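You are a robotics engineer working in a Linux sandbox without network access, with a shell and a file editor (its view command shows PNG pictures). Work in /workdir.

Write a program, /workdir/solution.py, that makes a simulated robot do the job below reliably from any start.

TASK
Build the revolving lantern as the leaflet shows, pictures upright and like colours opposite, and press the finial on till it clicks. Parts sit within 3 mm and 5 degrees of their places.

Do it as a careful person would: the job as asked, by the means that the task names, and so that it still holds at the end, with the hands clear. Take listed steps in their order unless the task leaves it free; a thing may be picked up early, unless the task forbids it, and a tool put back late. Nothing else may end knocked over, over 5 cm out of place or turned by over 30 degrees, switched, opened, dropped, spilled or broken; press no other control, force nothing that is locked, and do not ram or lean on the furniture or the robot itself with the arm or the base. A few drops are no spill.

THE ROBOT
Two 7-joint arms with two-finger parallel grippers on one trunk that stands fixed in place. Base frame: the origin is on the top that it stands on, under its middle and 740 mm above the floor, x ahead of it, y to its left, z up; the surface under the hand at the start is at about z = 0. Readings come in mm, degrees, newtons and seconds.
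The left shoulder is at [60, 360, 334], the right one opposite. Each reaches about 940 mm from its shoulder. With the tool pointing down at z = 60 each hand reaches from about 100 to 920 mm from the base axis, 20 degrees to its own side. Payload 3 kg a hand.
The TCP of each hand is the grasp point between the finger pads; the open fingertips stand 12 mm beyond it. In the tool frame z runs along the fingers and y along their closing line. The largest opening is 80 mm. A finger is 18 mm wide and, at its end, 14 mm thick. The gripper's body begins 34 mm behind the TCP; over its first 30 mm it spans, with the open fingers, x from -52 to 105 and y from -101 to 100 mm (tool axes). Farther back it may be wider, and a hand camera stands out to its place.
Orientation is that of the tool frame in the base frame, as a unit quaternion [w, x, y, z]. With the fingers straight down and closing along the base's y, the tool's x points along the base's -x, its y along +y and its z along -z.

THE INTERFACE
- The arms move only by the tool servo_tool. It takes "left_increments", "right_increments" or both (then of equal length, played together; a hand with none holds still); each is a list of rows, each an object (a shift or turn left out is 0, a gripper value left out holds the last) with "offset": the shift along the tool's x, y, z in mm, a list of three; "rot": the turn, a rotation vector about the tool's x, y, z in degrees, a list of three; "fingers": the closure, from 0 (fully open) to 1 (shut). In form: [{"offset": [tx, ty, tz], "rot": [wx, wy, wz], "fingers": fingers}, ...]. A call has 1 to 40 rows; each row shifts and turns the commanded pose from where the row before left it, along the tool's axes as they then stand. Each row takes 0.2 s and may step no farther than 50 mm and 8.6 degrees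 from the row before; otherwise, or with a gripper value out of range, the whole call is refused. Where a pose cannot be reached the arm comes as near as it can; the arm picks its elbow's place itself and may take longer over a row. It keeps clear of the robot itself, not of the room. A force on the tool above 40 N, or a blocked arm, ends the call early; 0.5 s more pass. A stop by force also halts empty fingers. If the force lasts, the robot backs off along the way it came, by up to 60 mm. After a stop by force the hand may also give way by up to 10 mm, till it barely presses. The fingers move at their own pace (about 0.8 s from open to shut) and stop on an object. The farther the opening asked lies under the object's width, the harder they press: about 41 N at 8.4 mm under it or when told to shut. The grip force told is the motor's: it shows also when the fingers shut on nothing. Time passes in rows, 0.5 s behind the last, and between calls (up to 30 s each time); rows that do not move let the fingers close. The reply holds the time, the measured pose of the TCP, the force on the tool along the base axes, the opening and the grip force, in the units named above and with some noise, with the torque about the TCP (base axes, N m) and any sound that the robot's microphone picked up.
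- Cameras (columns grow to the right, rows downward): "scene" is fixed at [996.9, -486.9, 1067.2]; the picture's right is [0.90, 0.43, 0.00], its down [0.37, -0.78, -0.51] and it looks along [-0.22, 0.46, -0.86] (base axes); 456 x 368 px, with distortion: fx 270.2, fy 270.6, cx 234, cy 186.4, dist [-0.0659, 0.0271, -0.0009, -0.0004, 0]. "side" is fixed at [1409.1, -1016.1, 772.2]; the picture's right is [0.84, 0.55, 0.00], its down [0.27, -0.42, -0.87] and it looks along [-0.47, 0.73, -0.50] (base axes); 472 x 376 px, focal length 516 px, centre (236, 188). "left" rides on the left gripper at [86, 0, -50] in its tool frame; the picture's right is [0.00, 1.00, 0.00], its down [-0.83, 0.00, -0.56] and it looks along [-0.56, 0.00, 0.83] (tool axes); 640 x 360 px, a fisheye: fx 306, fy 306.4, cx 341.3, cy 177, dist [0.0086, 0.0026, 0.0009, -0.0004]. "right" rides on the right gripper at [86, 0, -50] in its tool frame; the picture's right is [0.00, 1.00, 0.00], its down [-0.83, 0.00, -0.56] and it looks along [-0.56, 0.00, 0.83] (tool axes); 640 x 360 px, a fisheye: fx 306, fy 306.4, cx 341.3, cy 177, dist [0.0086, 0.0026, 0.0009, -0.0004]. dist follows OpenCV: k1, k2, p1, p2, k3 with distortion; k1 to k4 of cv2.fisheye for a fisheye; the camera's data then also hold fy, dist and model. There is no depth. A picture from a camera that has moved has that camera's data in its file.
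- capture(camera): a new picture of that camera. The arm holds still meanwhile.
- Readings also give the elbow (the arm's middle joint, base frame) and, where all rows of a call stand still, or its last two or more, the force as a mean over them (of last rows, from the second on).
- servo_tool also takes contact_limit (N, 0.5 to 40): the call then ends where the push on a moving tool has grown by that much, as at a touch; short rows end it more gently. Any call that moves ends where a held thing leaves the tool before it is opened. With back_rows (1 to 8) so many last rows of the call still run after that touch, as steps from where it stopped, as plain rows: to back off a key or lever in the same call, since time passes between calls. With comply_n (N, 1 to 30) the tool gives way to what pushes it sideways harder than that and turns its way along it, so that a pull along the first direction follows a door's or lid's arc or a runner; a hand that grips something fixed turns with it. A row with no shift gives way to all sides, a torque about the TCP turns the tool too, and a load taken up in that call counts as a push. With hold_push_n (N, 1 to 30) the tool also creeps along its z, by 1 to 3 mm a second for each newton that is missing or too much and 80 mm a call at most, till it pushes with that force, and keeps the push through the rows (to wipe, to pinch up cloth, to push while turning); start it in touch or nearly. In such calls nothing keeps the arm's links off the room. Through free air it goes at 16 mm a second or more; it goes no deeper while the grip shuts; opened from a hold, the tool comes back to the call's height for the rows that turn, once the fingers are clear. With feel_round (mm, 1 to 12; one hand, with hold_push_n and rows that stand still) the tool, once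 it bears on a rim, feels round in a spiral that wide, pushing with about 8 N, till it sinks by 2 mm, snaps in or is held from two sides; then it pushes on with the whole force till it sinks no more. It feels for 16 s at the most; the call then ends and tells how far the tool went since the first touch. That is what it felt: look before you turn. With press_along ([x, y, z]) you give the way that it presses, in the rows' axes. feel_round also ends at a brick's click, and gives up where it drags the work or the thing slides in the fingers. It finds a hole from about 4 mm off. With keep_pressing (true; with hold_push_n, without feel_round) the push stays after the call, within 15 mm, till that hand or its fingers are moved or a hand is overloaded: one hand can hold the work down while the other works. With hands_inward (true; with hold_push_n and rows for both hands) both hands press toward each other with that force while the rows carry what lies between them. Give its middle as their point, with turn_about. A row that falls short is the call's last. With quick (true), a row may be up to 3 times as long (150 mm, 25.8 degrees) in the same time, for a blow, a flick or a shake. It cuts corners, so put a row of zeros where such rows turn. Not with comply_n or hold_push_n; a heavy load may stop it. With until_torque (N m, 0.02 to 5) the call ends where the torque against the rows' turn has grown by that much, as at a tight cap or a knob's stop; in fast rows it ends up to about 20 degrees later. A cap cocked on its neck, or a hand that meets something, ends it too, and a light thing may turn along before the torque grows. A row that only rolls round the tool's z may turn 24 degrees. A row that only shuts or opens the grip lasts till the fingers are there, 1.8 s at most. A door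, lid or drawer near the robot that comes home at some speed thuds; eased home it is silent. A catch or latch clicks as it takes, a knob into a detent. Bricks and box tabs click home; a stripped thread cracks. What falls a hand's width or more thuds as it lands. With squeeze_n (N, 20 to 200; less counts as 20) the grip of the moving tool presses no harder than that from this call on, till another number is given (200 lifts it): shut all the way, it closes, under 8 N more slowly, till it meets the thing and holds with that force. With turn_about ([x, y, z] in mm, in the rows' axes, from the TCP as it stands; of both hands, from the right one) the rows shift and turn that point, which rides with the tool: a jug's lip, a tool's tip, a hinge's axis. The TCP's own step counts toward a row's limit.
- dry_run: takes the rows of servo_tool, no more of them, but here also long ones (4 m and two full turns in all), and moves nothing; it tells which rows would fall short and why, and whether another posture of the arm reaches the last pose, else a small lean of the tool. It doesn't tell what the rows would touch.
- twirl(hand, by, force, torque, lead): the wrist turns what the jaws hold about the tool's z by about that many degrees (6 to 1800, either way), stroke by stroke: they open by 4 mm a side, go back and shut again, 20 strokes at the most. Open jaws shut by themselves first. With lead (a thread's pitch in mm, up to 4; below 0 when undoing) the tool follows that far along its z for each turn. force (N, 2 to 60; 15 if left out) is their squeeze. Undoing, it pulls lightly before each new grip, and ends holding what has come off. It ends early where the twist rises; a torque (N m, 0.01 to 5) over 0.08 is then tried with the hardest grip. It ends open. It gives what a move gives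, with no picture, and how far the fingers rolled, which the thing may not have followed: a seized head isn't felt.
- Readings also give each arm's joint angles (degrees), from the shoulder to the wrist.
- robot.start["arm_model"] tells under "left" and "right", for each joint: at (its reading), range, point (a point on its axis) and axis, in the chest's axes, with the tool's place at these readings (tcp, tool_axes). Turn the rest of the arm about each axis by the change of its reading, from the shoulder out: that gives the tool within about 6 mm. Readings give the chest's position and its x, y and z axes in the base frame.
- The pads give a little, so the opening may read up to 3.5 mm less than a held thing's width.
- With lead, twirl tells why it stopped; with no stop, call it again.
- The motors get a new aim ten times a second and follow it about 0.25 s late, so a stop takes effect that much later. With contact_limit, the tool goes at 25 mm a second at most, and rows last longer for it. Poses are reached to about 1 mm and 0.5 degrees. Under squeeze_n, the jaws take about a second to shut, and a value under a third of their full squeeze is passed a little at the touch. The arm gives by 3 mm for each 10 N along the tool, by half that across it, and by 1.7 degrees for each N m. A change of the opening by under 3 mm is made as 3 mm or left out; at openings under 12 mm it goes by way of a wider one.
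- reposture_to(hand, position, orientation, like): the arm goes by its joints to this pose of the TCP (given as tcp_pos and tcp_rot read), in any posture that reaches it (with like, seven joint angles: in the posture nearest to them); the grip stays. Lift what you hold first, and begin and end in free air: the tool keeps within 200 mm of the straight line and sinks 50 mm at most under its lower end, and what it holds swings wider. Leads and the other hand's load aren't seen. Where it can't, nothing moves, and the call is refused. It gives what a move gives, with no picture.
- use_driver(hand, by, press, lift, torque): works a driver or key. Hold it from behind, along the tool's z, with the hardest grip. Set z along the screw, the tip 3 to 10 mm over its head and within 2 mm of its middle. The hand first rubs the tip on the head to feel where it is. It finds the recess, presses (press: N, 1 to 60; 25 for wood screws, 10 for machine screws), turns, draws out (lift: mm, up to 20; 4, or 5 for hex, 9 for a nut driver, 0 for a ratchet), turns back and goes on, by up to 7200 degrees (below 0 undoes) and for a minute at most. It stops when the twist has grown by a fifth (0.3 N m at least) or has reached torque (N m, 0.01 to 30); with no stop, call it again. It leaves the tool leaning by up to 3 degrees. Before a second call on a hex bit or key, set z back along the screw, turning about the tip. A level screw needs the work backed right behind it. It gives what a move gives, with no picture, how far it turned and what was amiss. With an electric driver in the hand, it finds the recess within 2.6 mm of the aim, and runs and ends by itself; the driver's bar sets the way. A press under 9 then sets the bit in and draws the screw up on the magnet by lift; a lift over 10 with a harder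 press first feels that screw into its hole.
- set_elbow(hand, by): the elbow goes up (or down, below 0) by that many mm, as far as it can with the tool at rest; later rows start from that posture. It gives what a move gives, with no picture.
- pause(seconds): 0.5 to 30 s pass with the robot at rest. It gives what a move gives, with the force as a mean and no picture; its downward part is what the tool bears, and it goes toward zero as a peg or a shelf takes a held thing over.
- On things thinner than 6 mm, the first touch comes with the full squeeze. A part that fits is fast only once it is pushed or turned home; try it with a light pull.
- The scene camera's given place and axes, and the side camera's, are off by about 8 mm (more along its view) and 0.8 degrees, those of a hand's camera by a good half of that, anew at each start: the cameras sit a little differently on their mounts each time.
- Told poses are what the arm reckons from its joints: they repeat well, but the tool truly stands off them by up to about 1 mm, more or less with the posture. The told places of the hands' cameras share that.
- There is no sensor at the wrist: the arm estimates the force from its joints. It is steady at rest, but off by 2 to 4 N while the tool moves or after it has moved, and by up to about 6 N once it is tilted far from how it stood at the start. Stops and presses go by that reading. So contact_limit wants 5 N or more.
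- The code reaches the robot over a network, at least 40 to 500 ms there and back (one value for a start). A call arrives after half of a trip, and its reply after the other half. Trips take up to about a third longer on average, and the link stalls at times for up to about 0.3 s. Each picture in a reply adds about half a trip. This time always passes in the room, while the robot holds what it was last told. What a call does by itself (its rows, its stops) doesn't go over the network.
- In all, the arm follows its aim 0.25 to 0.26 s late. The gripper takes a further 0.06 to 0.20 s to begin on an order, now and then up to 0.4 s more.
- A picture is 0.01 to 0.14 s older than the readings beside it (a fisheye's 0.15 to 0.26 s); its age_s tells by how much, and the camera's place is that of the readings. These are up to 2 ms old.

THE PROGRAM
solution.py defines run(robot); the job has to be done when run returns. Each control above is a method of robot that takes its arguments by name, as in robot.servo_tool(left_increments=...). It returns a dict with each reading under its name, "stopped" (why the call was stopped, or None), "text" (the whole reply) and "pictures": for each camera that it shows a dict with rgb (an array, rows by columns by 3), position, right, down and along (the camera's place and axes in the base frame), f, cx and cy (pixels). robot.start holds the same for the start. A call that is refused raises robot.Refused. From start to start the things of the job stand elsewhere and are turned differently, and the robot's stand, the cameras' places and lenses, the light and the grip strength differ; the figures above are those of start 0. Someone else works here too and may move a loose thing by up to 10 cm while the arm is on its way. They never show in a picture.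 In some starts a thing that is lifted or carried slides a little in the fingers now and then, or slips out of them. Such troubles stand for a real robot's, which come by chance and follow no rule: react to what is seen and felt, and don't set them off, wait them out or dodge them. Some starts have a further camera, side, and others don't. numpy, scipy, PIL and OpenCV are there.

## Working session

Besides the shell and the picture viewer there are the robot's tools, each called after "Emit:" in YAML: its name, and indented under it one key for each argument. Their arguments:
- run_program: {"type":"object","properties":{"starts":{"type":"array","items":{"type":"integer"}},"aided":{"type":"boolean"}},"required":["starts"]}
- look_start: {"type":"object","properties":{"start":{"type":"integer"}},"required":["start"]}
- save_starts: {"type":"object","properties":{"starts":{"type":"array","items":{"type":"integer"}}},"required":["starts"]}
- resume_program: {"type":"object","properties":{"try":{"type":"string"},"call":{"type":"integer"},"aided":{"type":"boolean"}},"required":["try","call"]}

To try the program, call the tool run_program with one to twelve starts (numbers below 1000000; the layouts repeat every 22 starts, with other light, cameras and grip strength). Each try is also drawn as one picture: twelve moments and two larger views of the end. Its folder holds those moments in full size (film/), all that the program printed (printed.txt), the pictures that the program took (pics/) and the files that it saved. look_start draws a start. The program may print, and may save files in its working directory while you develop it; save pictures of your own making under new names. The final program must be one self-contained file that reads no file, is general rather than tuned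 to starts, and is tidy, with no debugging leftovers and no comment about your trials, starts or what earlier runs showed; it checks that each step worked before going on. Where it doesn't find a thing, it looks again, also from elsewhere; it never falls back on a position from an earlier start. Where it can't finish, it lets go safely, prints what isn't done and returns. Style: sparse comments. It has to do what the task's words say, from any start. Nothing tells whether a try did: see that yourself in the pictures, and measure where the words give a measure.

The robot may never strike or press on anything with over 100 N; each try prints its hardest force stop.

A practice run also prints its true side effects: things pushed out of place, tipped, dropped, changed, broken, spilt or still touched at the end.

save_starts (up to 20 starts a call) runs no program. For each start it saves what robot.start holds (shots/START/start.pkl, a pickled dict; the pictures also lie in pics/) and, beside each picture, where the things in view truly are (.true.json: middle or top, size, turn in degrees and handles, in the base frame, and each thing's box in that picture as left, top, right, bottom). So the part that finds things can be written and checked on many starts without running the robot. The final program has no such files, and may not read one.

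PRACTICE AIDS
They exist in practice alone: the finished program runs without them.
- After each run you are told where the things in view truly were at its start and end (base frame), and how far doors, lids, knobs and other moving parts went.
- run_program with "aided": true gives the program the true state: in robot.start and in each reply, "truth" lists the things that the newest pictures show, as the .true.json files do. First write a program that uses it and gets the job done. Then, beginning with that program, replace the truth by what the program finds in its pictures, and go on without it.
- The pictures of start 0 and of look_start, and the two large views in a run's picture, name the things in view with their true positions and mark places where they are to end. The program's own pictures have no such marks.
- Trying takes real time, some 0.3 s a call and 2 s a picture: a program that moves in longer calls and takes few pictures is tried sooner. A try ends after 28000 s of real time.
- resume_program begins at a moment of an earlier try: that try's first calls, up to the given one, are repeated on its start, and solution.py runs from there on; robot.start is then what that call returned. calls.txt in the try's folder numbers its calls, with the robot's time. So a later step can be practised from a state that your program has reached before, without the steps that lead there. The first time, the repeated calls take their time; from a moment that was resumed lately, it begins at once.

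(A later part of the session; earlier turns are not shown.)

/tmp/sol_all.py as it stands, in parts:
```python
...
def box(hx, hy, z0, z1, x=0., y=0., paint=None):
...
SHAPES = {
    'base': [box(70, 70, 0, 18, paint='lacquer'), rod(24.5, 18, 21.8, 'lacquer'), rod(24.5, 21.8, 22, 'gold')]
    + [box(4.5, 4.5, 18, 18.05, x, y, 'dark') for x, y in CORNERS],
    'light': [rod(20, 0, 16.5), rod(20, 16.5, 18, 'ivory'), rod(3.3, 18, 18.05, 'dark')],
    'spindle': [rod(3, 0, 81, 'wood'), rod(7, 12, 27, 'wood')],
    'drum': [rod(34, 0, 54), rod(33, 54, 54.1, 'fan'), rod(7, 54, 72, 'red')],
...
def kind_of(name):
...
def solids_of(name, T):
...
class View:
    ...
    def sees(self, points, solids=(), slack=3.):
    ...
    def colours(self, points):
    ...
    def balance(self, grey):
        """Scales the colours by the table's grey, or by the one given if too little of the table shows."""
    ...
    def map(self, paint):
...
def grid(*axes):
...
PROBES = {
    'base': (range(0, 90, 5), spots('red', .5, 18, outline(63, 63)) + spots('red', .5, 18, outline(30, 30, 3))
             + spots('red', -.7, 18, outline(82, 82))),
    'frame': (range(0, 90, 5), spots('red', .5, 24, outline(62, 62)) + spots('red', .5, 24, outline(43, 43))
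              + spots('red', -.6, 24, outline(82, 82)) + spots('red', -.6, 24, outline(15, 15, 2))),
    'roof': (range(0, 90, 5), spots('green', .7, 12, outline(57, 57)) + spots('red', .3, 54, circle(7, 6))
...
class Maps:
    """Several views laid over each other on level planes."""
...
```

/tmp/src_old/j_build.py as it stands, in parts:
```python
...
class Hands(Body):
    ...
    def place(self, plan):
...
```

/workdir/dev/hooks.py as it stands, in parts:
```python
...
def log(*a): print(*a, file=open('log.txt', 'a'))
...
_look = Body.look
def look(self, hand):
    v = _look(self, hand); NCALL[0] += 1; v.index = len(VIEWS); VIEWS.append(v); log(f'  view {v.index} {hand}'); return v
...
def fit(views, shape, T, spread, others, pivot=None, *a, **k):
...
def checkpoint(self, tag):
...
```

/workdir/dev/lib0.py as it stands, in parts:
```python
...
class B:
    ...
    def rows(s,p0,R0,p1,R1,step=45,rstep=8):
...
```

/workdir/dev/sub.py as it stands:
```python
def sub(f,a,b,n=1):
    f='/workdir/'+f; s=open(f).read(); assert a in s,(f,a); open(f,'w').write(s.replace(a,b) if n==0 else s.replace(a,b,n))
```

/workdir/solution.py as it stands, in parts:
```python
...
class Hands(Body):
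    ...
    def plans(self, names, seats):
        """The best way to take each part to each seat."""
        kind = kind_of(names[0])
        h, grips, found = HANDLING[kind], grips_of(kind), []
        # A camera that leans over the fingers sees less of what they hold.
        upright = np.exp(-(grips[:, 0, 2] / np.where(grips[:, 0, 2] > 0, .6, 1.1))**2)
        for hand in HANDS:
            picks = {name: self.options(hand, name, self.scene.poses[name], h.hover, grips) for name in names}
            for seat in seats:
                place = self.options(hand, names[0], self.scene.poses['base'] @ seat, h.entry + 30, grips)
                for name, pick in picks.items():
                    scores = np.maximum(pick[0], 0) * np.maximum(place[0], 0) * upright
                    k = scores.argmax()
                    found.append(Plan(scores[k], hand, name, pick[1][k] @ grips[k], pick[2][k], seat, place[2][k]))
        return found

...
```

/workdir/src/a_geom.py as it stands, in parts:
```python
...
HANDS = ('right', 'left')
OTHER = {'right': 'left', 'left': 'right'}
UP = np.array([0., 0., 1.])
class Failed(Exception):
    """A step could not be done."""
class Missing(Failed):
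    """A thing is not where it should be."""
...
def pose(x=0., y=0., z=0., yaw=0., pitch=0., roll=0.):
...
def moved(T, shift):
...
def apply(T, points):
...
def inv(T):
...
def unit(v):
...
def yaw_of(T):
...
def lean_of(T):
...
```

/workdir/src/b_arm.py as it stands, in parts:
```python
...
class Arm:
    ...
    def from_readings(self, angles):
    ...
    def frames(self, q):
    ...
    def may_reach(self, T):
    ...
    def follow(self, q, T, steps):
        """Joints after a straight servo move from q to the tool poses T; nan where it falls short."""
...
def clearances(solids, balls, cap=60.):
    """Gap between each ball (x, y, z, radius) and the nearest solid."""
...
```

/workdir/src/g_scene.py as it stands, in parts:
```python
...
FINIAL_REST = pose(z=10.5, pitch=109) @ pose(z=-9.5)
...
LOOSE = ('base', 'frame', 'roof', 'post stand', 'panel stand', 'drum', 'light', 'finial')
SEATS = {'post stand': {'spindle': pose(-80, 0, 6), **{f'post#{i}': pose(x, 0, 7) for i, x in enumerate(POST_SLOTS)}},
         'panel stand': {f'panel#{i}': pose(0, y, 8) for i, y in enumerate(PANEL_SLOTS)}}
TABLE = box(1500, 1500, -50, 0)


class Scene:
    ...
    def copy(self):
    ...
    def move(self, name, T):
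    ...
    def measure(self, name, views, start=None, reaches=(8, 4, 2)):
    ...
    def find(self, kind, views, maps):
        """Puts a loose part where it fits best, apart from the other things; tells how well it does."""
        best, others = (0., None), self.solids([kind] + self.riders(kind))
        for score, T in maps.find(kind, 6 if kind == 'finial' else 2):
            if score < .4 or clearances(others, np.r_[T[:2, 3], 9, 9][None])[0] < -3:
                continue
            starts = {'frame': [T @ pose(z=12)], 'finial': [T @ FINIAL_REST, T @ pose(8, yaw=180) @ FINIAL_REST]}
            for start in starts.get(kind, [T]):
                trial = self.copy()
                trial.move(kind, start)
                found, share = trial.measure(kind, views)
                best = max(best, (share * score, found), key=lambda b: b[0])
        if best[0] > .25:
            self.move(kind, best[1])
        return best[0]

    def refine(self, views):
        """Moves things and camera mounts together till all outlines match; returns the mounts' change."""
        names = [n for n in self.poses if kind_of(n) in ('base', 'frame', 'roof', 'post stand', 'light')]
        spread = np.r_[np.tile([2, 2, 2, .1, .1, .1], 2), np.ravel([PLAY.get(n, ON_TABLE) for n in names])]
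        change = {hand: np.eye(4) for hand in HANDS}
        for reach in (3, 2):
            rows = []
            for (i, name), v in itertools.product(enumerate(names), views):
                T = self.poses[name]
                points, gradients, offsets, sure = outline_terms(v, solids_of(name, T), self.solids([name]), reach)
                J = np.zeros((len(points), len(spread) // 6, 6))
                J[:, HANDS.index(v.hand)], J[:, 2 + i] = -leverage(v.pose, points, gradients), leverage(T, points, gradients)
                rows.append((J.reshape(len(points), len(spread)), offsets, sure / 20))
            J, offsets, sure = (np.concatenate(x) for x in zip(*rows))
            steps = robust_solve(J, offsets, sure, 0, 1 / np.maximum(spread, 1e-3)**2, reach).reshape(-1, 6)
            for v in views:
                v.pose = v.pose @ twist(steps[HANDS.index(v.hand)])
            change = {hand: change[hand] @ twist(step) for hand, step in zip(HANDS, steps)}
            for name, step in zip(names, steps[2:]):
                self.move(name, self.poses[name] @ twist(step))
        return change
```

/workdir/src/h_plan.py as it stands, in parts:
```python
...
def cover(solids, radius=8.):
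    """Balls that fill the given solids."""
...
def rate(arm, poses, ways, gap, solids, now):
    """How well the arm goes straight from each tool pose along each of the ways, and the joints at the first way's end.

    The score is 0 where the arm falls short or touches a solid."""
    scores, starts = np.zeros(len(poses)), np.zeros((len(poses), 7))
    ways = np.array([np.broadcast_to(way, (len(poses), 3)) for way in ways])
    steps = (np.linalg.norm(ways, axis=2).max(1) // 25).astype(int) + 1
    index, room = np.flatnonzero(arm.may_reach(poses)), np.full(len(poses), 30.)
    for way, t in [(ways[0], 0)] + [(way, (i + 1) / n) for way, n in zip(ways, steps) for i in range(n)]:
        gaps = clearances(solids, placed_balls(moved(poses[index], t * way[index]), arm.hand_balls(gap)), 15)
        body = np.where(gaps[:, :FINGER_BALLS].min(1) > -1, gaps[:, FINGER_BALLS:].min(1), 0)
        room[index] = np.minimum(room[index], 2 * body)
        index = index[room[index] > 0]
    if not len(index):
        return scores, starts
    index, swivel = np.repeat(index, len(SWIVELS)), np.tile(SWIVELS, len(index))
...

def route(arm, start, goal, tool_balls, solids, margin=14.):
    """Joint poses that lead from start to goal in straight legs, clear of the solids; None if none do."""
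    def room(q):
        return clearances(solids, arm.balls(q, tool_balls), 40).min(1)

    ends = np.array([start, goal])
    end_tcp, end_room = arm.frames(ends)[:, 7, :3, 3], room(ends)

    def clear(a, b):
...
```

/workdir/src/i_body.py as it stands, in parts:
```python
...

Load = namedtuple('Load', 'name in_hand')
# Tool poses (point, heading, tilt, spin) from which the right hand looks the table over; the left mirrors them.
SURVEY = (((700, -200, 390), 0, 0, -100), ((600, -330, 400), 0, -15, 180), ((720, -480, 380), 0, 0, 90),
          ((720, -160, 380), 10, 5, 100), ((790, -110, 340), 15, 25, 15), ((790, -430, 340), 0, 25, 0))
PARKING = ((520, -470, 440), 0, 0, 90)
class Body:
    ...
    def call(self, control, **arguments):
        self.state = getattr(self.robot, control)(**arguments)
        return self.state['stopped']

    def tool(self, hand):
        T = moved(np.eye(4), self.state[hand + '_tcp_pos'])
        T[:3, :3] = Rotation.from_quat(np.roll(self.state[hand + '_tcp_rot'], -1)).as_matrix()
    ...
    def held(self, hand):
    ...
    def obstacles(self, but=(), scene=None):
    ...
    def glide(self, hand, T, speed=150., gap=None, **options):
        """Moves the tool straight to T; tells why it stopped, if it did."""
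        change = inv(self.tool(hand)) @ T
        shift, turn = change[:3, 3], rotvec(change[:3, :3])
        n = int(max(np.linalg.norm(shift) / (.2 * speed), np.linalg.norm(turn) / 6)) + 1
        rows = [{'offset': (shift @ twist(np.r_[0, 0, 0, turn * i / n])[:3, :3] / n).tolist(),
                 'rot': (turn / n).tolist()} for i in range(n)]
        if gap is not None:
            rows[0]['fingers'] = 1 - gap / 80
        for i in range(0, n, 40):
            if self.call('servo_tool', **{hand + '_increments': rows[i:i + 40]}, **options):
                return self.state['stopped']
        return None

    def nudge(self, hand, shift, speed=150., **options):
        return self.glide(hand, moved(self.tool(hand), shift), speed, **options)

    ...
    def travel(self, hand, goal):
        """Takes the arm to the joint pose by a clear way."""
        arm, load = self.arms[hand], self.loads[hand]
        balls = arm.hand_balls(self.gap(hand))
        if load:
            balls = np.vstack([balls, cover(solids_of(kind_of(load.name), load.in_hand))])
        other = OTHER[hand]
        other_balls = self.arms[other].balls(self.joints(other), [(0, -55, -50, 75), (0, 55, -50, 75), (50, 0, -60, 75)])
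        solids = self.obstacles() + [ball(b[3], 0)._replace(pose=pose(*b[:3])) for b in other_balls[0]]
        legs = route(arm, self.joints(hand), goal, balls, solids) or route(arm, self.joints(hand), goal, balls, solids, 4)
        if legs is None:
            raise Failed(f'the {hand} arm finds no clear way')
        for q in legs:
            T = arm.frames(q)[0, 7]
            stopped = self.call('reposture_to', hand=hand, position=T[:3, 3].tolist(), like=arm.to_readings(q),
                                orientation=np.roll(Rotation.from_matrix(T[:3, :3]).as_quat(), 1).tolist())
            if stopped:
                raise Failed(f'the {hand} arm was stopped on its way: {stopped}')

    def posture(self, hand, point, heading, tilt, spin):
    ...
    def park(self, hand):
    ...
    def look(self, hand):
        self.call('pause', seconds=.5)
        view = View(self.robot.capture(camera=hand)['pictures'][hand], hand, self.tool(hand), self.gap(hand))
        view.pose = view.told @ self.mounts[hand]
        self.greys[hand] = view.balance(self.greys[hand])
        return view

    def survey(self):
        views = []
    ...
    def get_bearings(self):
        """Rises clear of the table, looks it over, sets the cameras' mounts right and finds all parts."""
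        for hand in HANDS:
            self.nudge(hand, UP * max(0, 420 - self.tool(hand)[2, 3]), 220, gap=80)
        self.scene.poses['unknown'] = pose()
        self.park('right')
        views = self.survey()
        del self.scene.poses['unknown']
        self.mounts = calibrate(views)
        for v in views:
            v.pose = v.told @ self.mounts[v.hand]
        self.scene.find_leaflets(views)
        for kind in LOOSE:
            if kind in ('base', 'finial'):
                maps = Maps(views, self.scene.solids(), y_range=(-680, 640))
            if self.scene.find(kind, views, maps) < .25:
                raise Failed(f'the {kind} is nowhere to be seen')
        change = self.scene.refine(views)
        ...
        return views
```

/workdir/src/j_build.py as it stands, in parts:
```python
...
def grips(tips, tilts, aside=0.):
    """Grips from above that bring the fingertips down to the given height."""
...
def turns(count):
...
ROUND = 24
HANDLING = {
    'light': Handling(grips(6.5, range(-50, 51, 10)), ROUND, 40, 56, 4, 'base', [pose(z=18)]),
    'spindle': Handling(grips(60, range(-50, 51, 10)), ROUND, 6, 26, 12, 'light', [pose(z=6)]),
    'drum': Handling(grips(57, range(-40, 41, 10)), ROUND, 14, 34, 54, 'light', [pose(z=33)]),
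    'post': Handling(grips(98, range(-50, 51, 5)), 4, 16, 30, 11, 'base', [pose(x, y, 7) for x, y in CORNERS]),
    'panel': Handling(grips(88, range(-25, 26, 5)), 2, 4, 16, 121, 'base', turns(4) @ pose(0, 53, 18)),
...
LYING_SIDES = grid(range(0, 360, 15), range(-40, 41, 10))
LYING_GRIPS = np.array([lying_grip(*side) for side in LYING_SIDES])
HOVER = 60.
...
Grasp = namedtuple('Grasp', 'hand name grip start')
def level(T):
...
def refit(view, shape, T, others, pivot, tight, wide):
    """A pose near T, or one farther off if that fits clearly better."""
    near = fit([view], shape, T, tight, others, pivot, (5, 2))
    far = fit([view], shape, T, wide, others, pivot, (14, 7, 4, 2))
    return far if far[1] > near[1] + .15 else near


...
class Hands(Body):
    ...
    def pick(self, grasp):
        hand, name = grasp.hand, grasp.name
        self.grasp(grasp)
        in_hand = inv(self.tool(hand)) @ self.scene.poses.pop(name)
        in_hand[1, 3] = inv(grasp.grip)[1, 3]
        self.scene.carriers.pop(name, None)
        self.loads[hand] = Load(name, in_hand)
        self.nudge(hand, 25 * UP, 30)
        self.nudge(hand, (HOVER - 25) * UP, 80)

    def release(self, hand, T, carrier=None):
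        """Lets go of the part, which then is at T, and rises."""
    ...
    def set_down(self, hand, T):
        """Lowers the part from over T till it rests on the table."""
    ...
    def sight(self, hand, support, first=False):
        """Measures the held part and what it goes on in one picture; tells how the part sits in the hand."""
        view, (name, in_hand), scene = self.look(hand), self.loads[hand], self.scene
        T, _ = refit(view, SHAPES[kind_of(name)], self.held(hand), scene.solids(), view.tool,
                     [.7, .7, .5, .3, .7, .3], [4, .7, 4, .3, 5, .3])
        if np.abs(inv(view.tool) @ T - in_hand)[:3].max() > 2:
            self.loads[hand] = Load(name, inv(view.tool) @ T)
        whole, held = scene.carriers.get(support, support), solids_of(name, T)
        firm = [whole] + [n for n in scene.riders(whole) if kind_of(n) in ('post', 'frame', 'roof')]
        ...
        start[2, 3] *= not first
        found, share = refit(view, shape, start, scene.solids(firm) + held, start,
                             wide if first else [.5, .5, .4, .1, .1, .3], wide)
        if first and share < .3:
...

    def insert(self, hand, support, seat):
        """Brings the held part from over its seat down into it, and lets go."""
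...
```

```bash
cd /workdir/dev; python - <<'E'
from sub import sub
f='src/j_build.py'
sub(f,'''    """A pose near T, or one farther off if that fits clearly better."""
    near = fit([view], shape, T, tight, others, pivot, (5, 2))
    far = fit([view], shape, T, wide, others, pivot, (14, 7, 4, 2))
    return far if far[1] > near[1] + .15 else near
''','''    """A pose near T or, if that fits clearly better, one farther off; its share; and whether it is the latter."""
    near = fit([view], shape, T, tight, others, pivot, (5, 2))
    far = fit([view], shape, T, wide, others, pivot, (14, 7, 4, 2))
    return (*far, True) if far[1] > near[1] + .15 else (*near, False)
''')
sub(f,'''        view, (name, in_hand), scene = self.look(hand), self.loads[hand], self.scene
        T, _ = refit(view, SHAPES[kind_of(name)], self.held(hand), scene.solids(), view.tool,
                     [.7, .7, .5, .3, .7, .3], [4, .7, 4, .3, 5, .3])
        if np.abs(inv(view.tool) @ T - in_hand)[:3].max() > 2:
            self.loads[hand] = Load(name, inv(view.tool) @ T)
''','''        view, name, scene = self.look(hand, past_load=False), self.loads[hand].name, self.scene
        T, _, slid = refit(view, SHAPES[kind_of(name)], self.held(hand), scene.solids(), view.tool,
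                           [.7, .7, .5, .3, .7, .3], [4, .7, 4, .3, 5, .3])
        if slid:
            self.loads[hand] = self.loads[hand]._replace(in_hand=inv(view.tool) @ T)
''')
sub(f,'''        found, share = refit(view, shape, start, scene.solids(firm) + held, start,
                             wide if first else''','''        found, share, _ = refit(view, shape, start, scene.solids(firm) + held, start,
                                wide if first else''')
sub(f,'''        in_hand = inv(self.tool(hand)) @ self.scene.poses.pop(name)
        in_hand[1, 3] = inv(grasp.grip)[1, 3]
        self.scene.carriers.pop(name, None)
        self.loads[hand] = Load(name, in_hand)
''','''        T, carrier = self.scene.poses.pop(name), self.scene.carriers.pop(name, None)
        in_hand = inv(self.tool(hand)) @ T
        in_hand[1, 3] = inv(grasp.grip)[1, 3]
        origin = level(inv(self.scene.poses[carrier]) @ T) if carrier else T
        self.loads[hand] = Load(name, in_hand, grasp.start, carrier, origin)
''')
open('/workdir/'+f,'a').write('''
    def put_back(self, hand):
        load = self.loads[hand]
        self.travel(hand, load.start)
        if load.carrier:
            self.insert(hand, load.carrier, load.origin)
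        else:
            self.set_down(hand, load.origin)

    def check(self, hand, name):
        """Looks whether a part that was let go sits in its place; if it does not, it counts as loose again."""
        seat = self.scene.poses[name]
        T, share, _ = refit(self.look(hand), SHAPES[kind_of(name)], seat, self.scene.solids([name]), seat,
                            [1, 1, .3, .5, .5, 1], [5, 5, 2, 3, 3, 4])
        off = inv(seat) @ T
        if share < .25:
            raise Missing(name, 'does not show in its place')
        if np.linalg.norm(off[:3, 3]) > 3 or lean_of(off) > 5:
            self.scene.poses[name] = T
            del self.scene.carriers[name]
            raise Failed(f'the {kind_of(name)} does not sit right')

    def seek(self, name, hand):
        """Finds a thing anew: looks from where the hand is, then from the best points of the survey."""
        kind, scene, last = kind_of(name), self.scene, self.scene.poses[name][:3, 3]
        lost = [name] + scene.riders(name)

        def remoteness(lookout):
            eye = apply(inv(self.arms[lookout[0]].frames(lookout[1])[0, 7] @ CAMERA), last)
            return np.linalg.norm(eye)**3 / eye[2]**2

        views = [self.look(hand)]
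        for hand, q in sorted([(h, self.posture(h, *v)) for h in HANDS for v in SURVEY], key=remoteness)[:6]:
            self.park(OTHER[hand])
            self.travel(hand, q)
            views.append(self.look(hand))
            if len(views) < 3:
                continue
            for carrier, seat in self.vacancies(name):
                T, share = scene.measure(name, views, seat, (5, 2))
                if share > .45:
                    scene.poses[name], scene.carriers[name] = T, carrier
                    return
            if kind in PROBES:
                span = 50 * len(views)
                maps = Maps(views, scene.solids(lost), (max(last[0] - span, 440), min(last[0] + span, 960)),
                            (last[1] - span, last[1] + span))
                if scene.find(kind, views, maps) > FOUND:
                    scene.carriers.pop(name, None)
                    return
        raise Failed(f'the {kind} is nowhere to be seen')

    def vacancies(self, name):
        """The free places for a part in the lantern and in the stands, as (carrier, pose)."""
        kind, scene, places = kind_of(name), self.scene, []
        if kind in HANDLING and scene.carriers.get(HANDLING[kind].support, HANDLING[kind].support) == 'base':
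            places += [('base', level(scene.poses[HANDLING[kind].support]) @ seat) for seat in HANDLING[kind].seats]
        places += [(stand, scene.poses[stand] @ seats[name]) for stand, seats in SEATS.items() if name in seats]
        taken = [T for other, T in scene.poses.items() if kind_of(other) == kind and other != name]
        return [(c, T) for c, T in places if all(np.linalg.norm((T - other)[:3, 3]) > 20 for other in taken)]
''')
f='src/i_body.py'
sub(f,"Load = namedtuple('Load', 'name in_hand')","Load = namedtuple('Load', 'name in_hand start carrier origin')\nCAMERA = pose(86, 0, -50, pitch=-34)")
sub(f,'''        self.state = getattr(self.robot, control)(**arguments)
''','''        try:
            self.state = getattr(self.robot, control)(**arguments)
        except self.robot.Refused as refusal:
            raise Failed(f'a move was refused: {refusal}')
''')
sub(f,'''        """Moves the tool straight to T; tells why it stopped, if it did."""''','''        """Moves the tool straight to T or, with a contact limit, till it touches."""''')
sub(f,'''            if self.call('servo_tool', **{hand + '_increments': rows[i:i + 40]}, **options):
                return self.state['stopped']
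        return None
''','''            stopped = self.call('servo_tool', **{hand + '_increments': rows[i:i + 40]}, **options)
            if stopped and 'contact_limit' not in options:
                raise Failed(f'the {hand} arm was stopped: {stopped}')
            if stopped:
                return
''')
sub(f,"        return self.glide(hand, moved(self.tool(hand), shift)","        self.glide(hand, moved(self.tool(hand), shift)")
sub(f,"    def look(self, hand):","    def look(self, hand, past_load=True):")
sub(f,'''        self.greys[hand] = view.balance(self.greys[hand])
''','''        self.greys[hand] = view.balance(self.greys[hand])
        if past_load and self.loads[hand]:
            view.fingers += solids_of(self.loads[hand].name, self.held(hand))
''')
sub(f,"maps) < .25:","maps) <= FOUND:")
sub(f,'''        legs = route(arm, self.joints(hand), goal, balls, solids) or route(arm, self.joints(hand), goal, balls, solids, 4)
        if legs is None:
''','''        for margin in (25, 12, 4):
            legs = route(arm, self.joints(hand), goal, balls, solids, margin)
            if legs:
                break
        else:
''')
sub('src/h_plan.py',"solids, margin=14.):","solids, margin):")
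sub('src/h_plan.py',"index, room = np.flatnonzero(arm.may_reach(poses)), np.full(len(poses), 30.)","level_jaws = np.abs(poses[:, 2, 1]) < .2\n    index, room = np.flatnonzero(level_jaws & arm.may_reach(poses)), np.full(len(poses), 30.)")
f='src/g_scene.py'
sub(f,"if best[0] > .25:","if best[0] > FOUND:")
sub(f,"TABLE = box(1500, 1500, -50, 0)","TABLE = box(1500, 1500, -50, 0)\nFOUND = .25")
sub(f,"starts = {'frame': [T @ pose(z=12)],","starts = {'frame': [T @ pose(z=12), T],")
sub(f,'''    def refine(self, views):''','''    def yellowness(self, panel, views):
        points, solids = apply(self.poses[panel], grid(range(-36, 37, 6), (-2, 2), range(30, 101, 5))), self.solids()
        rgb = np.vstack([v.colours(points)[v.sees(points, solids, 1)] for v in views])
        return np.median(np.log((rgb[:, 1] + .02) / (rgb[:, 2] + .02)))

    def refine(self, views):''')
E
cat > /workdir/src/k_builder.py <<'E'


# ---------------------------------------------------------------- choosing what to do

Reach = namedtuple('Reach', 'scores grips starts')
Plan = namedtuple('Plan', 'score grasp seat start')
GOOD = .1
STAND_PLAY = 41.


def merit(plans):
    return np.prod([plan.score + .01 for plan in plans])


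def outlook(grips):
    """A camera that leans over the fingers sees less of what they hold."""
    lean = grips[:, 0, 2]
    sight = np.exp(-(lean / np.where(lean > 0, .6, 1.1))**2)
    return .3 + .7 * sight / sight.max()


def slides(balls, shift, others, room):
    """Whether balls can be moved by shift while they keep that much room, or as much as they have now."""
    path = balls + np.linspace(0, 1, int(np.linalg.norm(shift) / 8) + 2)[:, None, None] * np.r_[shift, 0]
    gaps = clearances(others, path, 20).min(1)
    return gaps.min() > min(room, gaps[0] - .5)


class Planner(Hands):
    def __init__(self, robot):
        super().__init__(robot)
        self.homes, self.yellow = {}, set()

    def parts(self, kind):
        return sorted(name for name in self.scene.poses if kind_of(name) == kind)

    def waiting(self, kind):
        return [name for name in self.parts(kind) if self.scene.carriers.get(name) != 'base']

    def finished(self):
        """The scene as it will be when only the finial is left."""
        scene = self.scene.copy()
        for kind, h in list(HANDLING.items())[:-1]:
            scene.poses.update(zip(self.parts(kind), level(scene.poses[h.support]) @ np.array(h.seats)))
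        return scene

    def reach(self, hand, kind, poses, ways, solids, grips=None):
        """For a part at each pose and each grip: the score, the grip turned as is best, and the joints to start in."""
        h = HANDLING[kind]
        turned = turns(h.turns) @ h.grips[:, None] if grips is None else grips[:, None]
        tools = np.asarray(poses)[:, None, None] @ turned
        shape = tools.shape[:3]
        ways = [np.broadcast_to(np.reshape(way, (-1, 1, 1, 3)), shape + (3,)).reshape(-1, 3) for way in ways]
        scores, starts = rate(self.arms[hand], tools.reshape(-1, 4, 4), ways, h.opening, solids, self.joints(hand))
        at = (*np.indices(shape[:2]), scores.reshape(shape).argmax(2))
        return Reach(scores.reshape(shape)[at], turned[at[1:]], starts.reshape(shape + (7,))[at])

    def seatings(self, kind, scene):
        h = HANDLING[kind]
        seats = level(scene.poses[h.support]) @ np.array(h.seats)
        return [self.reach(hand, kind, seats, [(h.entry + 30) * UP], self.obstacles(scene=scene)) for hand in HANDS]

    def plans(self, name, poses, scene, seatings):
        """The best plan for a part from each of the poses to each of its seats."""
        kind = kind_of(name)
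        picks = [self.reach(hand, kind, poses, [HOVER * UP], self.obstacles([name], scene)) for hand in HANDS]
        scores = np.stack([pick.scores[:, None] * place.scores for pick, place in zip(picks, seatings)], 2)
        scores *= outlook(HANDLING[kind].grips)

        def best(i, seat):
            a, k = np.unravel_index(scores[i, seat].argmax(), scores.shape[2:])
            grasp = Grasp(HANDS[a], name, picks[a].grips[i, k], picks[a].starts[i, k])
            return Plan(scores[i, seat, a, k], grasp, seat, seatings[a].starts[seat, k])

        return [[best(i, seat) for seat in range(scores.shape[1])] for i in range(len(poses))]

    def prospects(self, name, poses, scene):
        plans = self.plans(name, poses, scene, self.seatings(kind_of(name), scene))
        return np.array([row[0].score for row in plans])

    def assign(self, kind, scene, seatings):
        """Shares the free seats out among the waiting parts of a kind, with like colours opposite."""
        h, names = HANDLING[kind], self.waiting(kind)
        seats = (scene.poses[h.support] @ np.array(h.seats))[:, :3, 3]
        taken = {name: np.linalg.norm(seats - scene.poses[name][:3, 3], axis=1).argmin()
                 for name in self.parts(kind) if name not in names}
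        table = [self.plans(name, [scene.poses[name]], scene, seatings)[0] for name in names]
        orders = itertools.permutations(set(range(len(seats))) - set(taken.values()))
        if kind == 'panel':
            orders = [order for order in orders if len({(seat + (name in self.yellow)) % 2 for name, seat in
                                                        [*taken.items(), *zip(names, order)]}) == 1]
        return max(([row[seat] for row, seat in zip(table, order)] for order in orders), key=merit)

    def holds_on_finial(self, poses, scene):
        """For each hand, the ways to take the lying finial from any side; best is across it."""
        across = .3 + .7 * np.cos(np.radians(LYING_SIDES[:, 0]))**2
        found = [self.reach(hand, 'finial', poses, [HOVER * UP], self.obstacles(['finial'], scene), LYING_GRIPS)
                 for hand in HANDS]
        return [(reach, reach.scores * across) for reach in found]

    def finial_in_reach(self, poses, scene):
        return np.max([reach.scores.max(1) for reach, _ in self.holds_on_finial(poses, scene)], 0)

    def strokes(self, name, worth):
        """Pushes that take a part to a better place: what each is worth, where the post starts, and its way."""
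        T, others, found = self.scene.poses[name], self.scene.solids([name]), []
        balls = cover(solids_of(name, T))
        middle = balls[0, :3] if name == 'finial' else T[:3, 3]
        for heading in range(0, 360, 15):
            along = pose(yaw=heading)[:3, 0]
            back = ((middle - balls[:, :3]) @ along + balls[:, 3]).max() + 13
            start = pose(*(middle - back * along)[:2], 2.5, heading)
            post = cover(solids_of('post', start))
            for length in (20, 35, 55, 80, 110):
                shift, way = length * along, (length + 5) * along
                if not (middle[0] + shift[0] < max(middle[0], 880) and clearances(others, post).min() > 4
                        and slides(balls, shift, others, 8) and slides(post, way, others, 4)):
                    break
                found.append((moved(T, shift), np.exp(-length / 100), start, way))
        if not found:
            raise Failed(f'the {name} is hemmed in')
        ends, shortness, starts, ways = (np.array(x) for x in zip(*found))
        values = worth(ends)
        return values * (values > GOOD) * shortness, starts, ways

    def sweeps(self, hand, strokes):
        values, starts, ways = strokes
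        reach = self.reach(hand, 'post', starts, [HOVER * UP, ways, ways + HOVER * UP], self.obstacles())
        return reach._replace(scores=reach.scores * values[:, None])


# ---------------------------------------------------------------- building

class Builder(Planner):
    def drag(self, stand, kind, seatings, plans):
        """Slides a stand a little, by one of the parts in it, so that more of them can be taken."""
        scene, riders = self.scene, self.scene.riders(stand)
        T, others, options = scene.poses[stand], scene.solids([stand] + riders), []
        balls = cover([s for name in [stand] + riders for s in solids_of(name, scene.poses[name])])
        steps = grid([0], range(-80, 81, 8), [0]) if kind == 'panel' else grid(*[range(-72, 73, 18)] * 2, [0])
        for shift in steps @ T[:3, :3].T:
            if np.linalg.norm((T - self.homes[stand])[:3, 3] + shift) < STAND_PLAY and slides(balls, shift, others, 4):
                trial = scene.copy()
                trial.move(stand, moved(T, shift))
                options.append((merit(self.assign(kind, trial, seatings)) * np.exp(-np.linalg.norm(shift) / 100), shift))
        h = HANDLING[kind]
        every = (turns(h.turns)[:, None] @ h.grips).reshape(-1, 4, 4)
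        for value, shift in sorted(options, key=lambda option: -option[0]):
            if value < 1.5 * merit(plans):
                break
            handles = []
            for hand, name in itertools.product(HANDS, self.waiting(kind)):
                at, ways = [scene.poses[name]], [HOVER * UP, shift, shift + HOVER * UP]
                free = self.reach(hand, kind, at, ways[:1], self.obstacles([name]), every).scores[0]
                pull = self.reach(hand, kind, at, ways, self.obstacles([stand] + riders), every)
                scores = np.minimum(free, pull.scores[0]) * np.tile(outlook(h.grips), h.turns)
                handles.append((scores.max(), Grasp(hand, name, every[scores.argmax()], pull.starts[0, scores.argmax()])))
            score, grasp = max(handles, key=lambda handle: handle[0])
            if score > GOOD:
                log('DRAG', stand, grasp.name, grasp.hand, shift, value, merit(plans), score)  #DEV
                self.grasp(grasp)
                before = self.tool(grasp.hand)
                self.nudge(grasp.hand, shift, 20, contact_limit=10)
                scene.move(stand, moved(scene.poses[stand], (self.tool(grasp.hand) - before)[:3, 3]))
                self.fingers(grasp.hand, h.opening)
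                self.nudge(grasp.hand, HOVER * UP, 60)
                self.locate(grasp.hand, grasp.name)
                return True
        return False

    def rake(self, name, worth):
        """Pushes a low part that the hands cannot get at, with a post, to a place of more worth."""
        posts = [post for post in self.parts('post') if len(self.waiting('panel')) == 4]
        strokes, options = self.strokes(name, worth), [(0, None, None)]
        for hand in HANDS:
            sweeps = self.sweeps(hand, strokes).scores.max(0)
            for post in posts:
                pick = self.reach(hand, 'post', [self.scene.poses[post]], [HOVER * UP], self.obstacles([post]))
                scores = sweeps * pick.scores[0] * outlook(HANDLING['post'].grips)
                k = scores.argmax()
                options.append((scores[k], k, Grasp(hand, post, pick.grips[0, k], pick.starts[0, k])))
        score, k, grasp = max(options, key=lambda option: option[0])
        log('RAKE', name, score, grasp and grasp[:2], k)  #DEV
        if score < .01:
            return False
        hand = grasp.hand
        self.pick(grasp)
        for _ in range(4):
            sweeps = self.sweeps(hand, strokes)
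            i = sweeps.scores[:, k].argmax()
            if not sweeps.scores[i, k]:
                break
            start = strokes[1][i] @ sweeps.grips[i, k]
            log('STROKE', strokes[0][i], sweeps.scores[i, k], strokes[1][i][:3, 3], strokes[2][i])  #DEV
            self.travel(hand, sweeps.starts[i, k])
            self.glide(hand, start, 25, contact_limit=6)
            self.nudge(hand, strokes[2][i], 15, contact_limit=8)
            self.nudge(hand, -3 * unit(strokes[2][i]), 15)
            self.nudge(hand, HOVER * UP, 60)
            self.scene.move(name, moved(self.scene.poses[name], strokes[2][i] - 5 * unit(strokes[2][i])))
            self.seek(name, hand)
            if worth([self.scene.poses[name]])[0] > GOOD:
                break
            strokes = self.strokes(name, worth)
        self.put_back(hand)
        return True

    def carry_finial(self):
        """Lays the finial down where and how it can be taken for the last step."""
        T, finished = self.scene.poses['finial'], self.finished()
        taken = self.scene.solids(['finial']) + solids_of('frame', self.homes['frame'])
        spots = grid(range(560, 861, 50), range(-500, 501, 50), [10], [0])
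        spots = spots[clearances(taken, spots) > 55]
        poses = np.array([pose(x, y) @ turn @ FINIAL_REST for x, y, _, _ in spots for turn in turns(ROUND)])
        values = self.prospects('finial', poses, finished).reshape(len(spots), ROUND)
        values = np.prod([np.roll(values, k, 1) + .002 for k in (-1, 0, 1)], 0).ravel()**(1 / 3)
        options = [(0, None, None, None)]
        for hand, (pick, scores) in zip(HANDS, self.holds_on_finial([T], self.scene)):
            ks = np.argsort(-scores[0])[:min(16, (scores > 0).sum())]
            if len(ks):
                put = self.reach(hand, 'finial', poses, [HOVER * UP], self.obstacles(['finial']), LYING_GRIPS[ks])
                total = values[:, None] * put.scores * scores[0, ks]**2
                i, j = np.unravel_index(total.argmax(), total.shape)
                grasp = Grasp(hand, 'finial', LYING_GRIPS[ks[j]], pick.starts[0, ks[j]])
                options.append((total[i, j], grasp, poses[i], put.starts[i, j]))
                log('   carry option', hand, LYING_SIDES[ks[j]], scores[0, ks[j]], put.scores[i, j], values[i], poses[i][:2, 3], yaw_of(poses[i] @ inv(FINIAL_REST)))  #DEV
        score, grasp, spot, start = max(options, key=lambda option: option[0])
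        if not score:
            return False
        self.pick(grasp)
        self.travel(grasp.hand, start)
        self.set_down(grasp.hand, spot)
        self.find_finial(grasp.hand)
        return True

    def find_finial(self, hand):
        """The finial may roll or turn as it is let go."""
        view, (x, y) = self.look(hand), self.scene.poses['finial'][:2, 3]
        maps = Maps([view], self.scene.solids(['finial']), (x - 70, x + 70), (y - 70, y + 70))
        if self.scene.find('finial', [view], maps) <= FOUND:
            raise Missing('finial')

    def bring_out_finial(self):
        """Fetches the finial early if it would be out of reach once the lantern stands."""
        def in_reach(scene):
            return self.finial_in_reach([self.scene.poses['finial']], scene)[0] > 2 * GOOD

        if not in_reach(self.finished()):
            if not in_reach(self.scene):
                self.rake('finial', lambda poses: self.finial_in_reach(poses, self.scene) / 2)
            if in_reach(self.scene):
                self.carry_finial()

    def make_room(self, kind, seatings, plans):
        name = min(plans, key=lambda plan: plan.score).grasp.name
        if name in self.scene.carriers:
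            return self.drag(self.scene.carriers[name], kind, seatings, plans)
        if name == 'finial':
            return self.carry_finial()
        return kind in PROBES and self.rake(name, lambda poses: self.prospects(name, poses, self.scene))

    def add(self, kind):
        """Builds in the part of that kind that is hardest to get at, after making room if need be."""
        for tries_left in (3, 2, 1, 0):
            seatings = self.seatings(kind, self.scene)
            plans = self.assign(kind, self.scene, seatings)
            log('PLANS', [(p.grasp.name, p.grasp.hand[0], p.seat, round(float(p.score), 2)) for p in plans])  #DEV
            if min(p.score for p in plans) > GOOD or not tries_left or not self.make_room(kind, seatings, plans):
                break
        good = [plan for plan in plans if plan.score > GOOD]
        plan = min(good, key=lambda p: p.score) if good else max(plans, key=lambda p: p.score)
        hand, h = plan.grasp.hand, HANDLING[kind]
        if not plan.score:
            raise Failed(f'the {kind} is out of reach')
        log('JOB', plan.grasp.name, hand, plan.seat, round(plan.score, 2), 'tilt', round(np.degrees(np.arcsin(-inv(plan.grasp.grip)[0, 2]))))  #DEV
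        self.pick(plan.grasp)
        self.travel(hand, plan.start)
        self.insert(hand, h.support, h.seats[plan.seat])
        self.check(hand, plan.grasp.name)

    def recover(self, trouble):
        """Frees the hands, and looks for what went missing."""
        low = min(HANDS, key=lambda hand: self.tool(hand)[2, 3])
        if not self.loads[low]:
            self.fingers(low, min(self.gap(low) + 12, 80))
        self.nudge(low, np.clip(260 - self.tool(low)[2, 3], 0, 50) * UP, 40)
        if isinstance(trouble, Missing):
            self.seek(trouble.name, low)
            self.homes[trouble.name] = self.scene.poses[trouble.name]
        for hand in HANDS:
            if self.loads[hand]:
                self.put_back(hand)

    def persist(self, action, *arguments):
        trouble = None
        for _ in range(6):
            try:
                if trouble:
                    self.recover(trouble)
                if action == self.add and not self.waiting(*arguments):
                    return
                return action(*arguments)
            except Failed as failure:
                log('TROUBLE', failure)  #DEV
                trouble = failure
        raise trouble

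    def begin(self):
        views = self.get_bearings()
        self.homes = dict(self.scene.poses)
        self.yellow = set(sorted(self.parts('panel'), key=lambda panel: self.scene.yellowness(panel, views))[2:])

    def build(self):
        for kind in HANDLING:
            if kind != 'finial' and self.waiting(kind):
                self.persist(self.bring_out_finial)
            while self.waiting(kind):
                self.persist(self.add, kind)
                checkpoint(self, f'{kind}{len(self.waiting(kind))}')  #DEV

    def withdraw(self):
        """Sets down what the hands still hold, and takes them out of the way."""
        for hand in HANDS:
            for action in (self.put_back, self.lower, self.park):
                try:
                    if self.loads[hand] or action == self.park:
                        action(hand)
                except Failed as failure:
                    print(failure)

    def lower(self, hand):
        self.nudge(hand, -self.tool(hand)[2, 3] * UP, 25, contact_limit=6)
        self.release(hand, self.held(hand))
E
cat > /workdir/dev/mock.py <<'E'
# kinematic dry run of the whole plan, no pictures
import build,sys
build.load('/workdir/dev/hooks.py')
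from data import *
import sol,time
from feas2 import scene
LOG=[]
sol.log=lambda *a: LOG.append(' '.join(map(str,a)))
sol.checkpoint=lambda *a: None
class Rob:
    class Refused(Exception): pass
class Mock(Builder):
    def __init__(self,s):
        r=Rob(); r.start=pickle.load(open(f'/workdir/shots/{s%22}/start.pkl','rb')); super().__init__(r); self.scene=scene(s%22)
        if s>=22:
            g=np.random.default_rng(s)
            for _ in range(200):
                n=LOOSE[g.integers(8)]; d=np.r_[g.uniform(-70,70,2),0]; T=moved(self.scene.poses[n],d)
                b=cover(solids_of(n,T))
                if 480<b[:,0].min() and b[:,0].max()<925 and clearances(self.scene.solids([n]+self.scene.riders(n)),b).min()>12: self.scene.move(n,T); LOG.append(f'MOVED {n} {d}'); break
        self.q={h:self.posture(h,*PARKING) for h in HANDS}; self.g=dict.fromkeys(HANDS,80.); self.homes=dict(self.scene.poses)
        P=sorted(self.parts('panel'),key=lambda n:self.scene.poses[n][0,3]); self.yellow={P[1],P[3]}; self.n=0; self.room=(99,)
    def tool(self,h): return self.arms[h].frames(self.q[h])[0,7]
    def joints(self,h): return self.q[h]
    def gap(self,h): return self.g[h]
    def call(self,control,**k):
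        self.n+=1
        if control=='reposture_to': self.q[k['hand']]=self.arms[k['hand']].from_readings(k['like'])
    def glide(self,h,T,*a,**k):
        self.n+=1; q=self.arms[h].follow(self.q[h][None],T[None],6)[0]
        if np.isnan(q[0]): LOG.append(f'SHORTFALL {h} {T[:3,3]}'); raise Failed('falls short')
        self.q[h]=q; c=clearances(self.scene.solids(),self.arms[h].balls(q)).min(); self.room=min(self.room,(round(float(c)),LOG[-1][:18]))
    def fingers(self,h,g,**k): self.g[h]=g or HANDLING[kind_of(self.target)].width
    def grasp(self,g): self.target=g.name; super().grasp(g)
    def locate(self,*a): pass
    def seek(self,*a): pass
    def check(self,*a): pass
    def find_finial(self,*a): pass
    def sight(self,h,*a,**k): return self.loads[h].in_hand
if __name__=='__main__':
  for s in map(int,sys.argv[1:]):
    LOG.clear(); b=Mock(s); t=time.time(); end='ok'
    try: b.build(); b.withdraw()
    except Failed as e: end=f'FAILED {e}'
    open(f'/tmp/mock{s}.txt','w').write('\n'.join(LOG))
    out=[]
    for l in LOG:
        w=l.split()
        if w[0]=='JOB': out.append(f'{w[1][:2]}{w[2][0]}{w[6]}:{w[4].lstrip("0")}')
        elif w[0] in('DRAG','STROKE','TROUBLE','SHORTFALL','MOVED'): out.append('<'+' '.join(w)[:60]+'>')
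        elif w[0]=='RAKE': out.append(f'<RAKE {w[1]} {float(w[2]):.2f}>')
        elif w[0]=='carry': out.append('<carry>')
    print(s,end,b.room,f'{time.time()-t:.0f}s',' '.join(out),flush=True)
E
export OMP_NUM_THREADS=1 OPENBLAS_NUM_THREADS=1; (timeout 500 python mock.py 5 0 1 > /tmp/a.txt 2>&1 & timeout 500 python mock.py 7 20 > /tmp/b.txt 2>&1; wait); cat /tmp/a.txt /tmp/b.txt
```

```text
5 ok (13, 'JOB light left 0 0') 5s <carry> <carry> lil-20:.46 spr30:.74 drl-10:.69 por35:.72 pol5:.76 pol5:.83 pol5:.85 pal25:.58 pal20:.71 pal0:.86 pal0:.86 frr0:.88 ror0:.92 fir70:.65
0 FAILED the panel is out of reach (9, 'JOB panel#2 left 0') 9s <RAKE finial 0.06> <STROKE 0.2608443985143989 0.19484081701613082 [ 935.17 -168.> <carry> lil-30:.51 spl-20:.73 drl0:.92 pol0:.83 pol0:.82 pol5:.9 pol0:.92 pal-5:.57 pal0:.9 <TROUBLE the panel is out of reach> <TROUBLE the panel is out of reach> <TROUBLE the panel is out of reach> <TROUBLE the panel is out of reach> <TROUBLE the panel is out of reach> <TROUBLE the panel is out of reach>
1 FAILED the panel is out of reach (12, 'DRAG post stand po') 8s lir10:.85 spr30:.74 drl20:.81 <DRAG post stand post#0 left [18. -0.33 -0. ] 0.2720138193062> pol35:.52 pol20:.72 pol5:.83 pol-5:.91 pal20:.71 pal-5:.85 pal5:.87 <TROUBLE the panel is out of reach> <TROUBLE the panel is out of reach> <TROUBLE the panel is out of reach> <TROUBLE the panel is out of reach> <TROUBLE the panel is out of reach> <TROUBLE the panel is out of reach>
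7 ok (11, 'JOB light left 0 0') 16s <RAKE light 0.04> <STROKE 0.1852001264601279 0.10166544076451249 [913.21 101.36> lil-20:.35 spr30:.75 drr40:.51 <DRAG post stand post#0 right [35.99 -0.68 0. ] 0.08601559091> pol10:.44 pol0:.66 pol15:.77 pol5:.84 <DRAG panel stand panel#2 left [-15.97 1.05 0. ] 0.2634181099> pal-5:.49 pal15:.73 pal0:.88 pal0:.87 frr0:.89 ror0:.88 <carry> <carry> fir65:.68
20 ok (10, 'JOB panel#3 left 1') 11s <RAKE light 0.07> <STROKE 0.19733088781304753 0.1416308012057609 [903.31 -74.29> lir-30:.33 spr30:.72 drl30:.52 pol-20:.58 pol5:.86 pol10:.85 pol0:.91 <DRAG panel stand panel#1 left [31.45 5.91 0. ] 0.19180428804> pal-5:.63 pal10:.66 pal25:.6 pal0:.89 frr0:.87 ror10:.91 <carry> <carry> <carry> fir65:.77
```

```bash
cd /workdir/dev; grep -E "PLANS.*panel|DRAG" /tmp/mock0.txt | head -4; grep -E "PLANS.*panel|DRAG" /tmp/mock1.txt | head -5; cat > t1.py <<'E'
from mock import *
from feas2 import which
for s in map(int,sys.argv[1:]):
    b=Mock(s); S=b.finished(); 
    for n in b.parts('panel'): S.poses[n]=b.scene.poses[n]
    del S.poses['frame'],S.poses['roof']
    S.carriers={n:c for n,c in b.scene.carriers.items() if c=='panel stand'}
    T=S.poses['panel stand']; print(s,T[:2,3],yaw_of(T))
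    for n in b.parts('panel'):
        row=[]
        for d in range(-48,49,8):
            X=S.copy(); X.move('panel stand',T@pose(0,d))
            r=b.reach('left','panel',[X.poses[n]],[HOVER*UP],b.obstacles([n],X)); k=r.scores[0].argmax()
            row.append(f'{r.scores[0,k]:.2f}/{k*5-25:3d}' if r.scores[0,k] else '   .    ')
        print(n,S.poses[n][:2,3].round(),*row)
    balls=cover(solids_of('panel stand',T)); print([round(float(clearances(S.solids(['panel stand']+b.parts('panel')),balls+np.r_[T[:3,1]*d,0]).min())) for d in range(-48,49,8)])
E
python t1.py 0 1 3 8
```

```text
PLANS [('panel#0', 'l', 2, 0.92), ('panel#1', 'r', 1, 0.0), ('panel#2', 'l', 0, 0.57), ('panel#3', 'r', 3, 0.0)]
PLANS [('panel#0', 'l', 2, 0.9), ('panel#1', 'r', 1, 0.0), ('panel#3', 'r', 3, 0.0)]
PLANS [('panel#1', 'r', 1, 0.0), ('panel#3', 'r', 3, 0.0)]
PLANS [('panel#1', 'r', 1, 0.0), ('panel#3', 'r', 3, 0.0)]
DRAG post stand post#0 left [18.   -0.33 -0.  ] 0.2720138193062921 0.00974066170485133 0.7454948391076823
PLANS [('panel#0', 'l', 1, 0.71), ('panel#1', 'l', 0, 0.85), ('panel#2', 'l', 3, 0.88), ('panel#3', 'r', 2, 0.0)]
PLANS [('panel#1', 'l', 0, 0.85), ('panel#2', 'l', 3, 0.88), ('panel#3', 'r', 2, 0.0)]
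PLANS [('panel#2', 'l', 3, 0.87), ('panel#3', 'r', 2, 0.0)]
PLANS [('panel#3', 'r', 2, 0.0)]
0 [758.67 428.81] 99.56618313555003
panel#0 [812. 438.] 0.45/-15 0.65/-15 0.79/-10 0.90/-10 0.93/-10 0.93/-10 0.93/-10 0.94/-10 0.94/ -5 0.94/ -5 0.94/ -5 0.94/  0 0.91/  0
panel#1 [776. 432.] 0.93/-10 0.93/-10 0.93/-10 0.94/ -5 0.94/ -5 0.94/ -5 0.94/  0 0.92/  0 0.88/  0 0.80/  0 0.70/  5 0.35/ 20    .    
panel#2 [741. 426.] 0.94/ -5 0.94/ -5 0.94/  0 0.91/  0 0.85/  0 0.77/-10 0.60/ 10    .        .        .        .        .        .    
panel#3 [705. 420.] 0.80/  0 0.70/  5 0.35/ 20    .        .        .        .        .        .        .        .        .        .    
[60, 60, 57, 49, 41, 33, 25, 17, 10, 2, -6, -10, -10]
1 [801.37 405.44] 105.3596902614655
panel#0 [853. 420.]    .        .        .        .     0.51/-25 0.68/-25 0.81/-25 0.92/-25 0.93/-20 0.93/-20 0.93/-20 0.93/-20 0.94/-20
panel#1 [819. 410.] 0.61/-25 0.75/-25 0.86/-25 0.93/-25 0.93/-20 0.93/-20 0.93/-20 0.94/-20 0.94/-20 0.94/-20 0.94/-10 0.94/  0 0.93/  0
panel#2 [784. 401.] 0.93/-20 0.93/-20 0.93/-20 0.94/-20 0.94/-20 0.94/-15 0.94/ -5 0.94/  0 0.92/  0 0.88/  0 0.82/  5 0.73/ 15 0.51/ 15
panel#3 [749. 391.] 0.94/-20 0.94/-10 0.94/  0 0.93/  0 0.90/  0 0.84/  0 0.78/  5 0.68/ 15 0.17/ 20    .        .        .        .    
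[39, 33, 28, 25, 23, 21, 18, 16, 14, 12, 9, 7, 7]
3 [830.7  430.68] 89.68432255638187
panel#0 [885. 430.]    .        .        .        .        .        .        .        .        .     0.51/ 20 0.69/ 20 0.81/ 20 0.92/ 15
panel#1 [849. 431.]    .        .        .        .     0.37/ 20 0.61/ 20 0.75/ 20 0.87/ 20 0.93/ 10 0.93/ 10 0.93/ 10 0.93/ 10 0.94/ 10
panel#2 [813. 431.] 0.51/ 20 0.69/ 20 0.81/ 20 0.92/ 15 0.93/ 10 0.93/ 10 0.93/ 10 0.94/ 10 0.94/ 10 0.94/  5 0.94/  5 0.94/-15 0.92/-25
panel#3 [777. 431.] 0.93/ 10 0.93/ 10 0.93/ 10 0.94/ 10 0.94/ 10 0.94/  5 0.94/  0 0.93/-25 0.91/-25 0.86/-25 0.71/-15    .        .    
[60, 60, 60, 60, 60, 60, 60, 60, 60, 60, 60, 60, 52]
8 [842.63 397.03] 92.60254242960443
panel#0 [897. 399.]    .        .        .        .        .        .        .        .        .        .        .     0.59/  0 0.74/  0
panel#1 [861. 398.]    .        .        .        .        .        .     0.48/  0 0.67/  0 0.80/  0 0.92/  0 0.93/  0 0.93/  0 0.93/  0
panel#2 [825. 396.]    .        .     0.59/  0 0.74/  0 0.86/  0 0.93/  0 0.93/  0 0.93/  0 0.93/  0 0.94/  0 0.94/  0 0.94/  0 0.94/  0
panel#3 [789. 395.] 0.92/  0 0.93/  0 0.93/  0 0.93/  0 0.94/  0 0.94/  0 0.94/  0 0.94/  0 0.93/  0 0.90/  0 0.85/-20 0.81/-20 0.45/  5
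[60, 57, 49, 41, 33, 25, 17, 9, 1, -6, -13, -16, -16]
```

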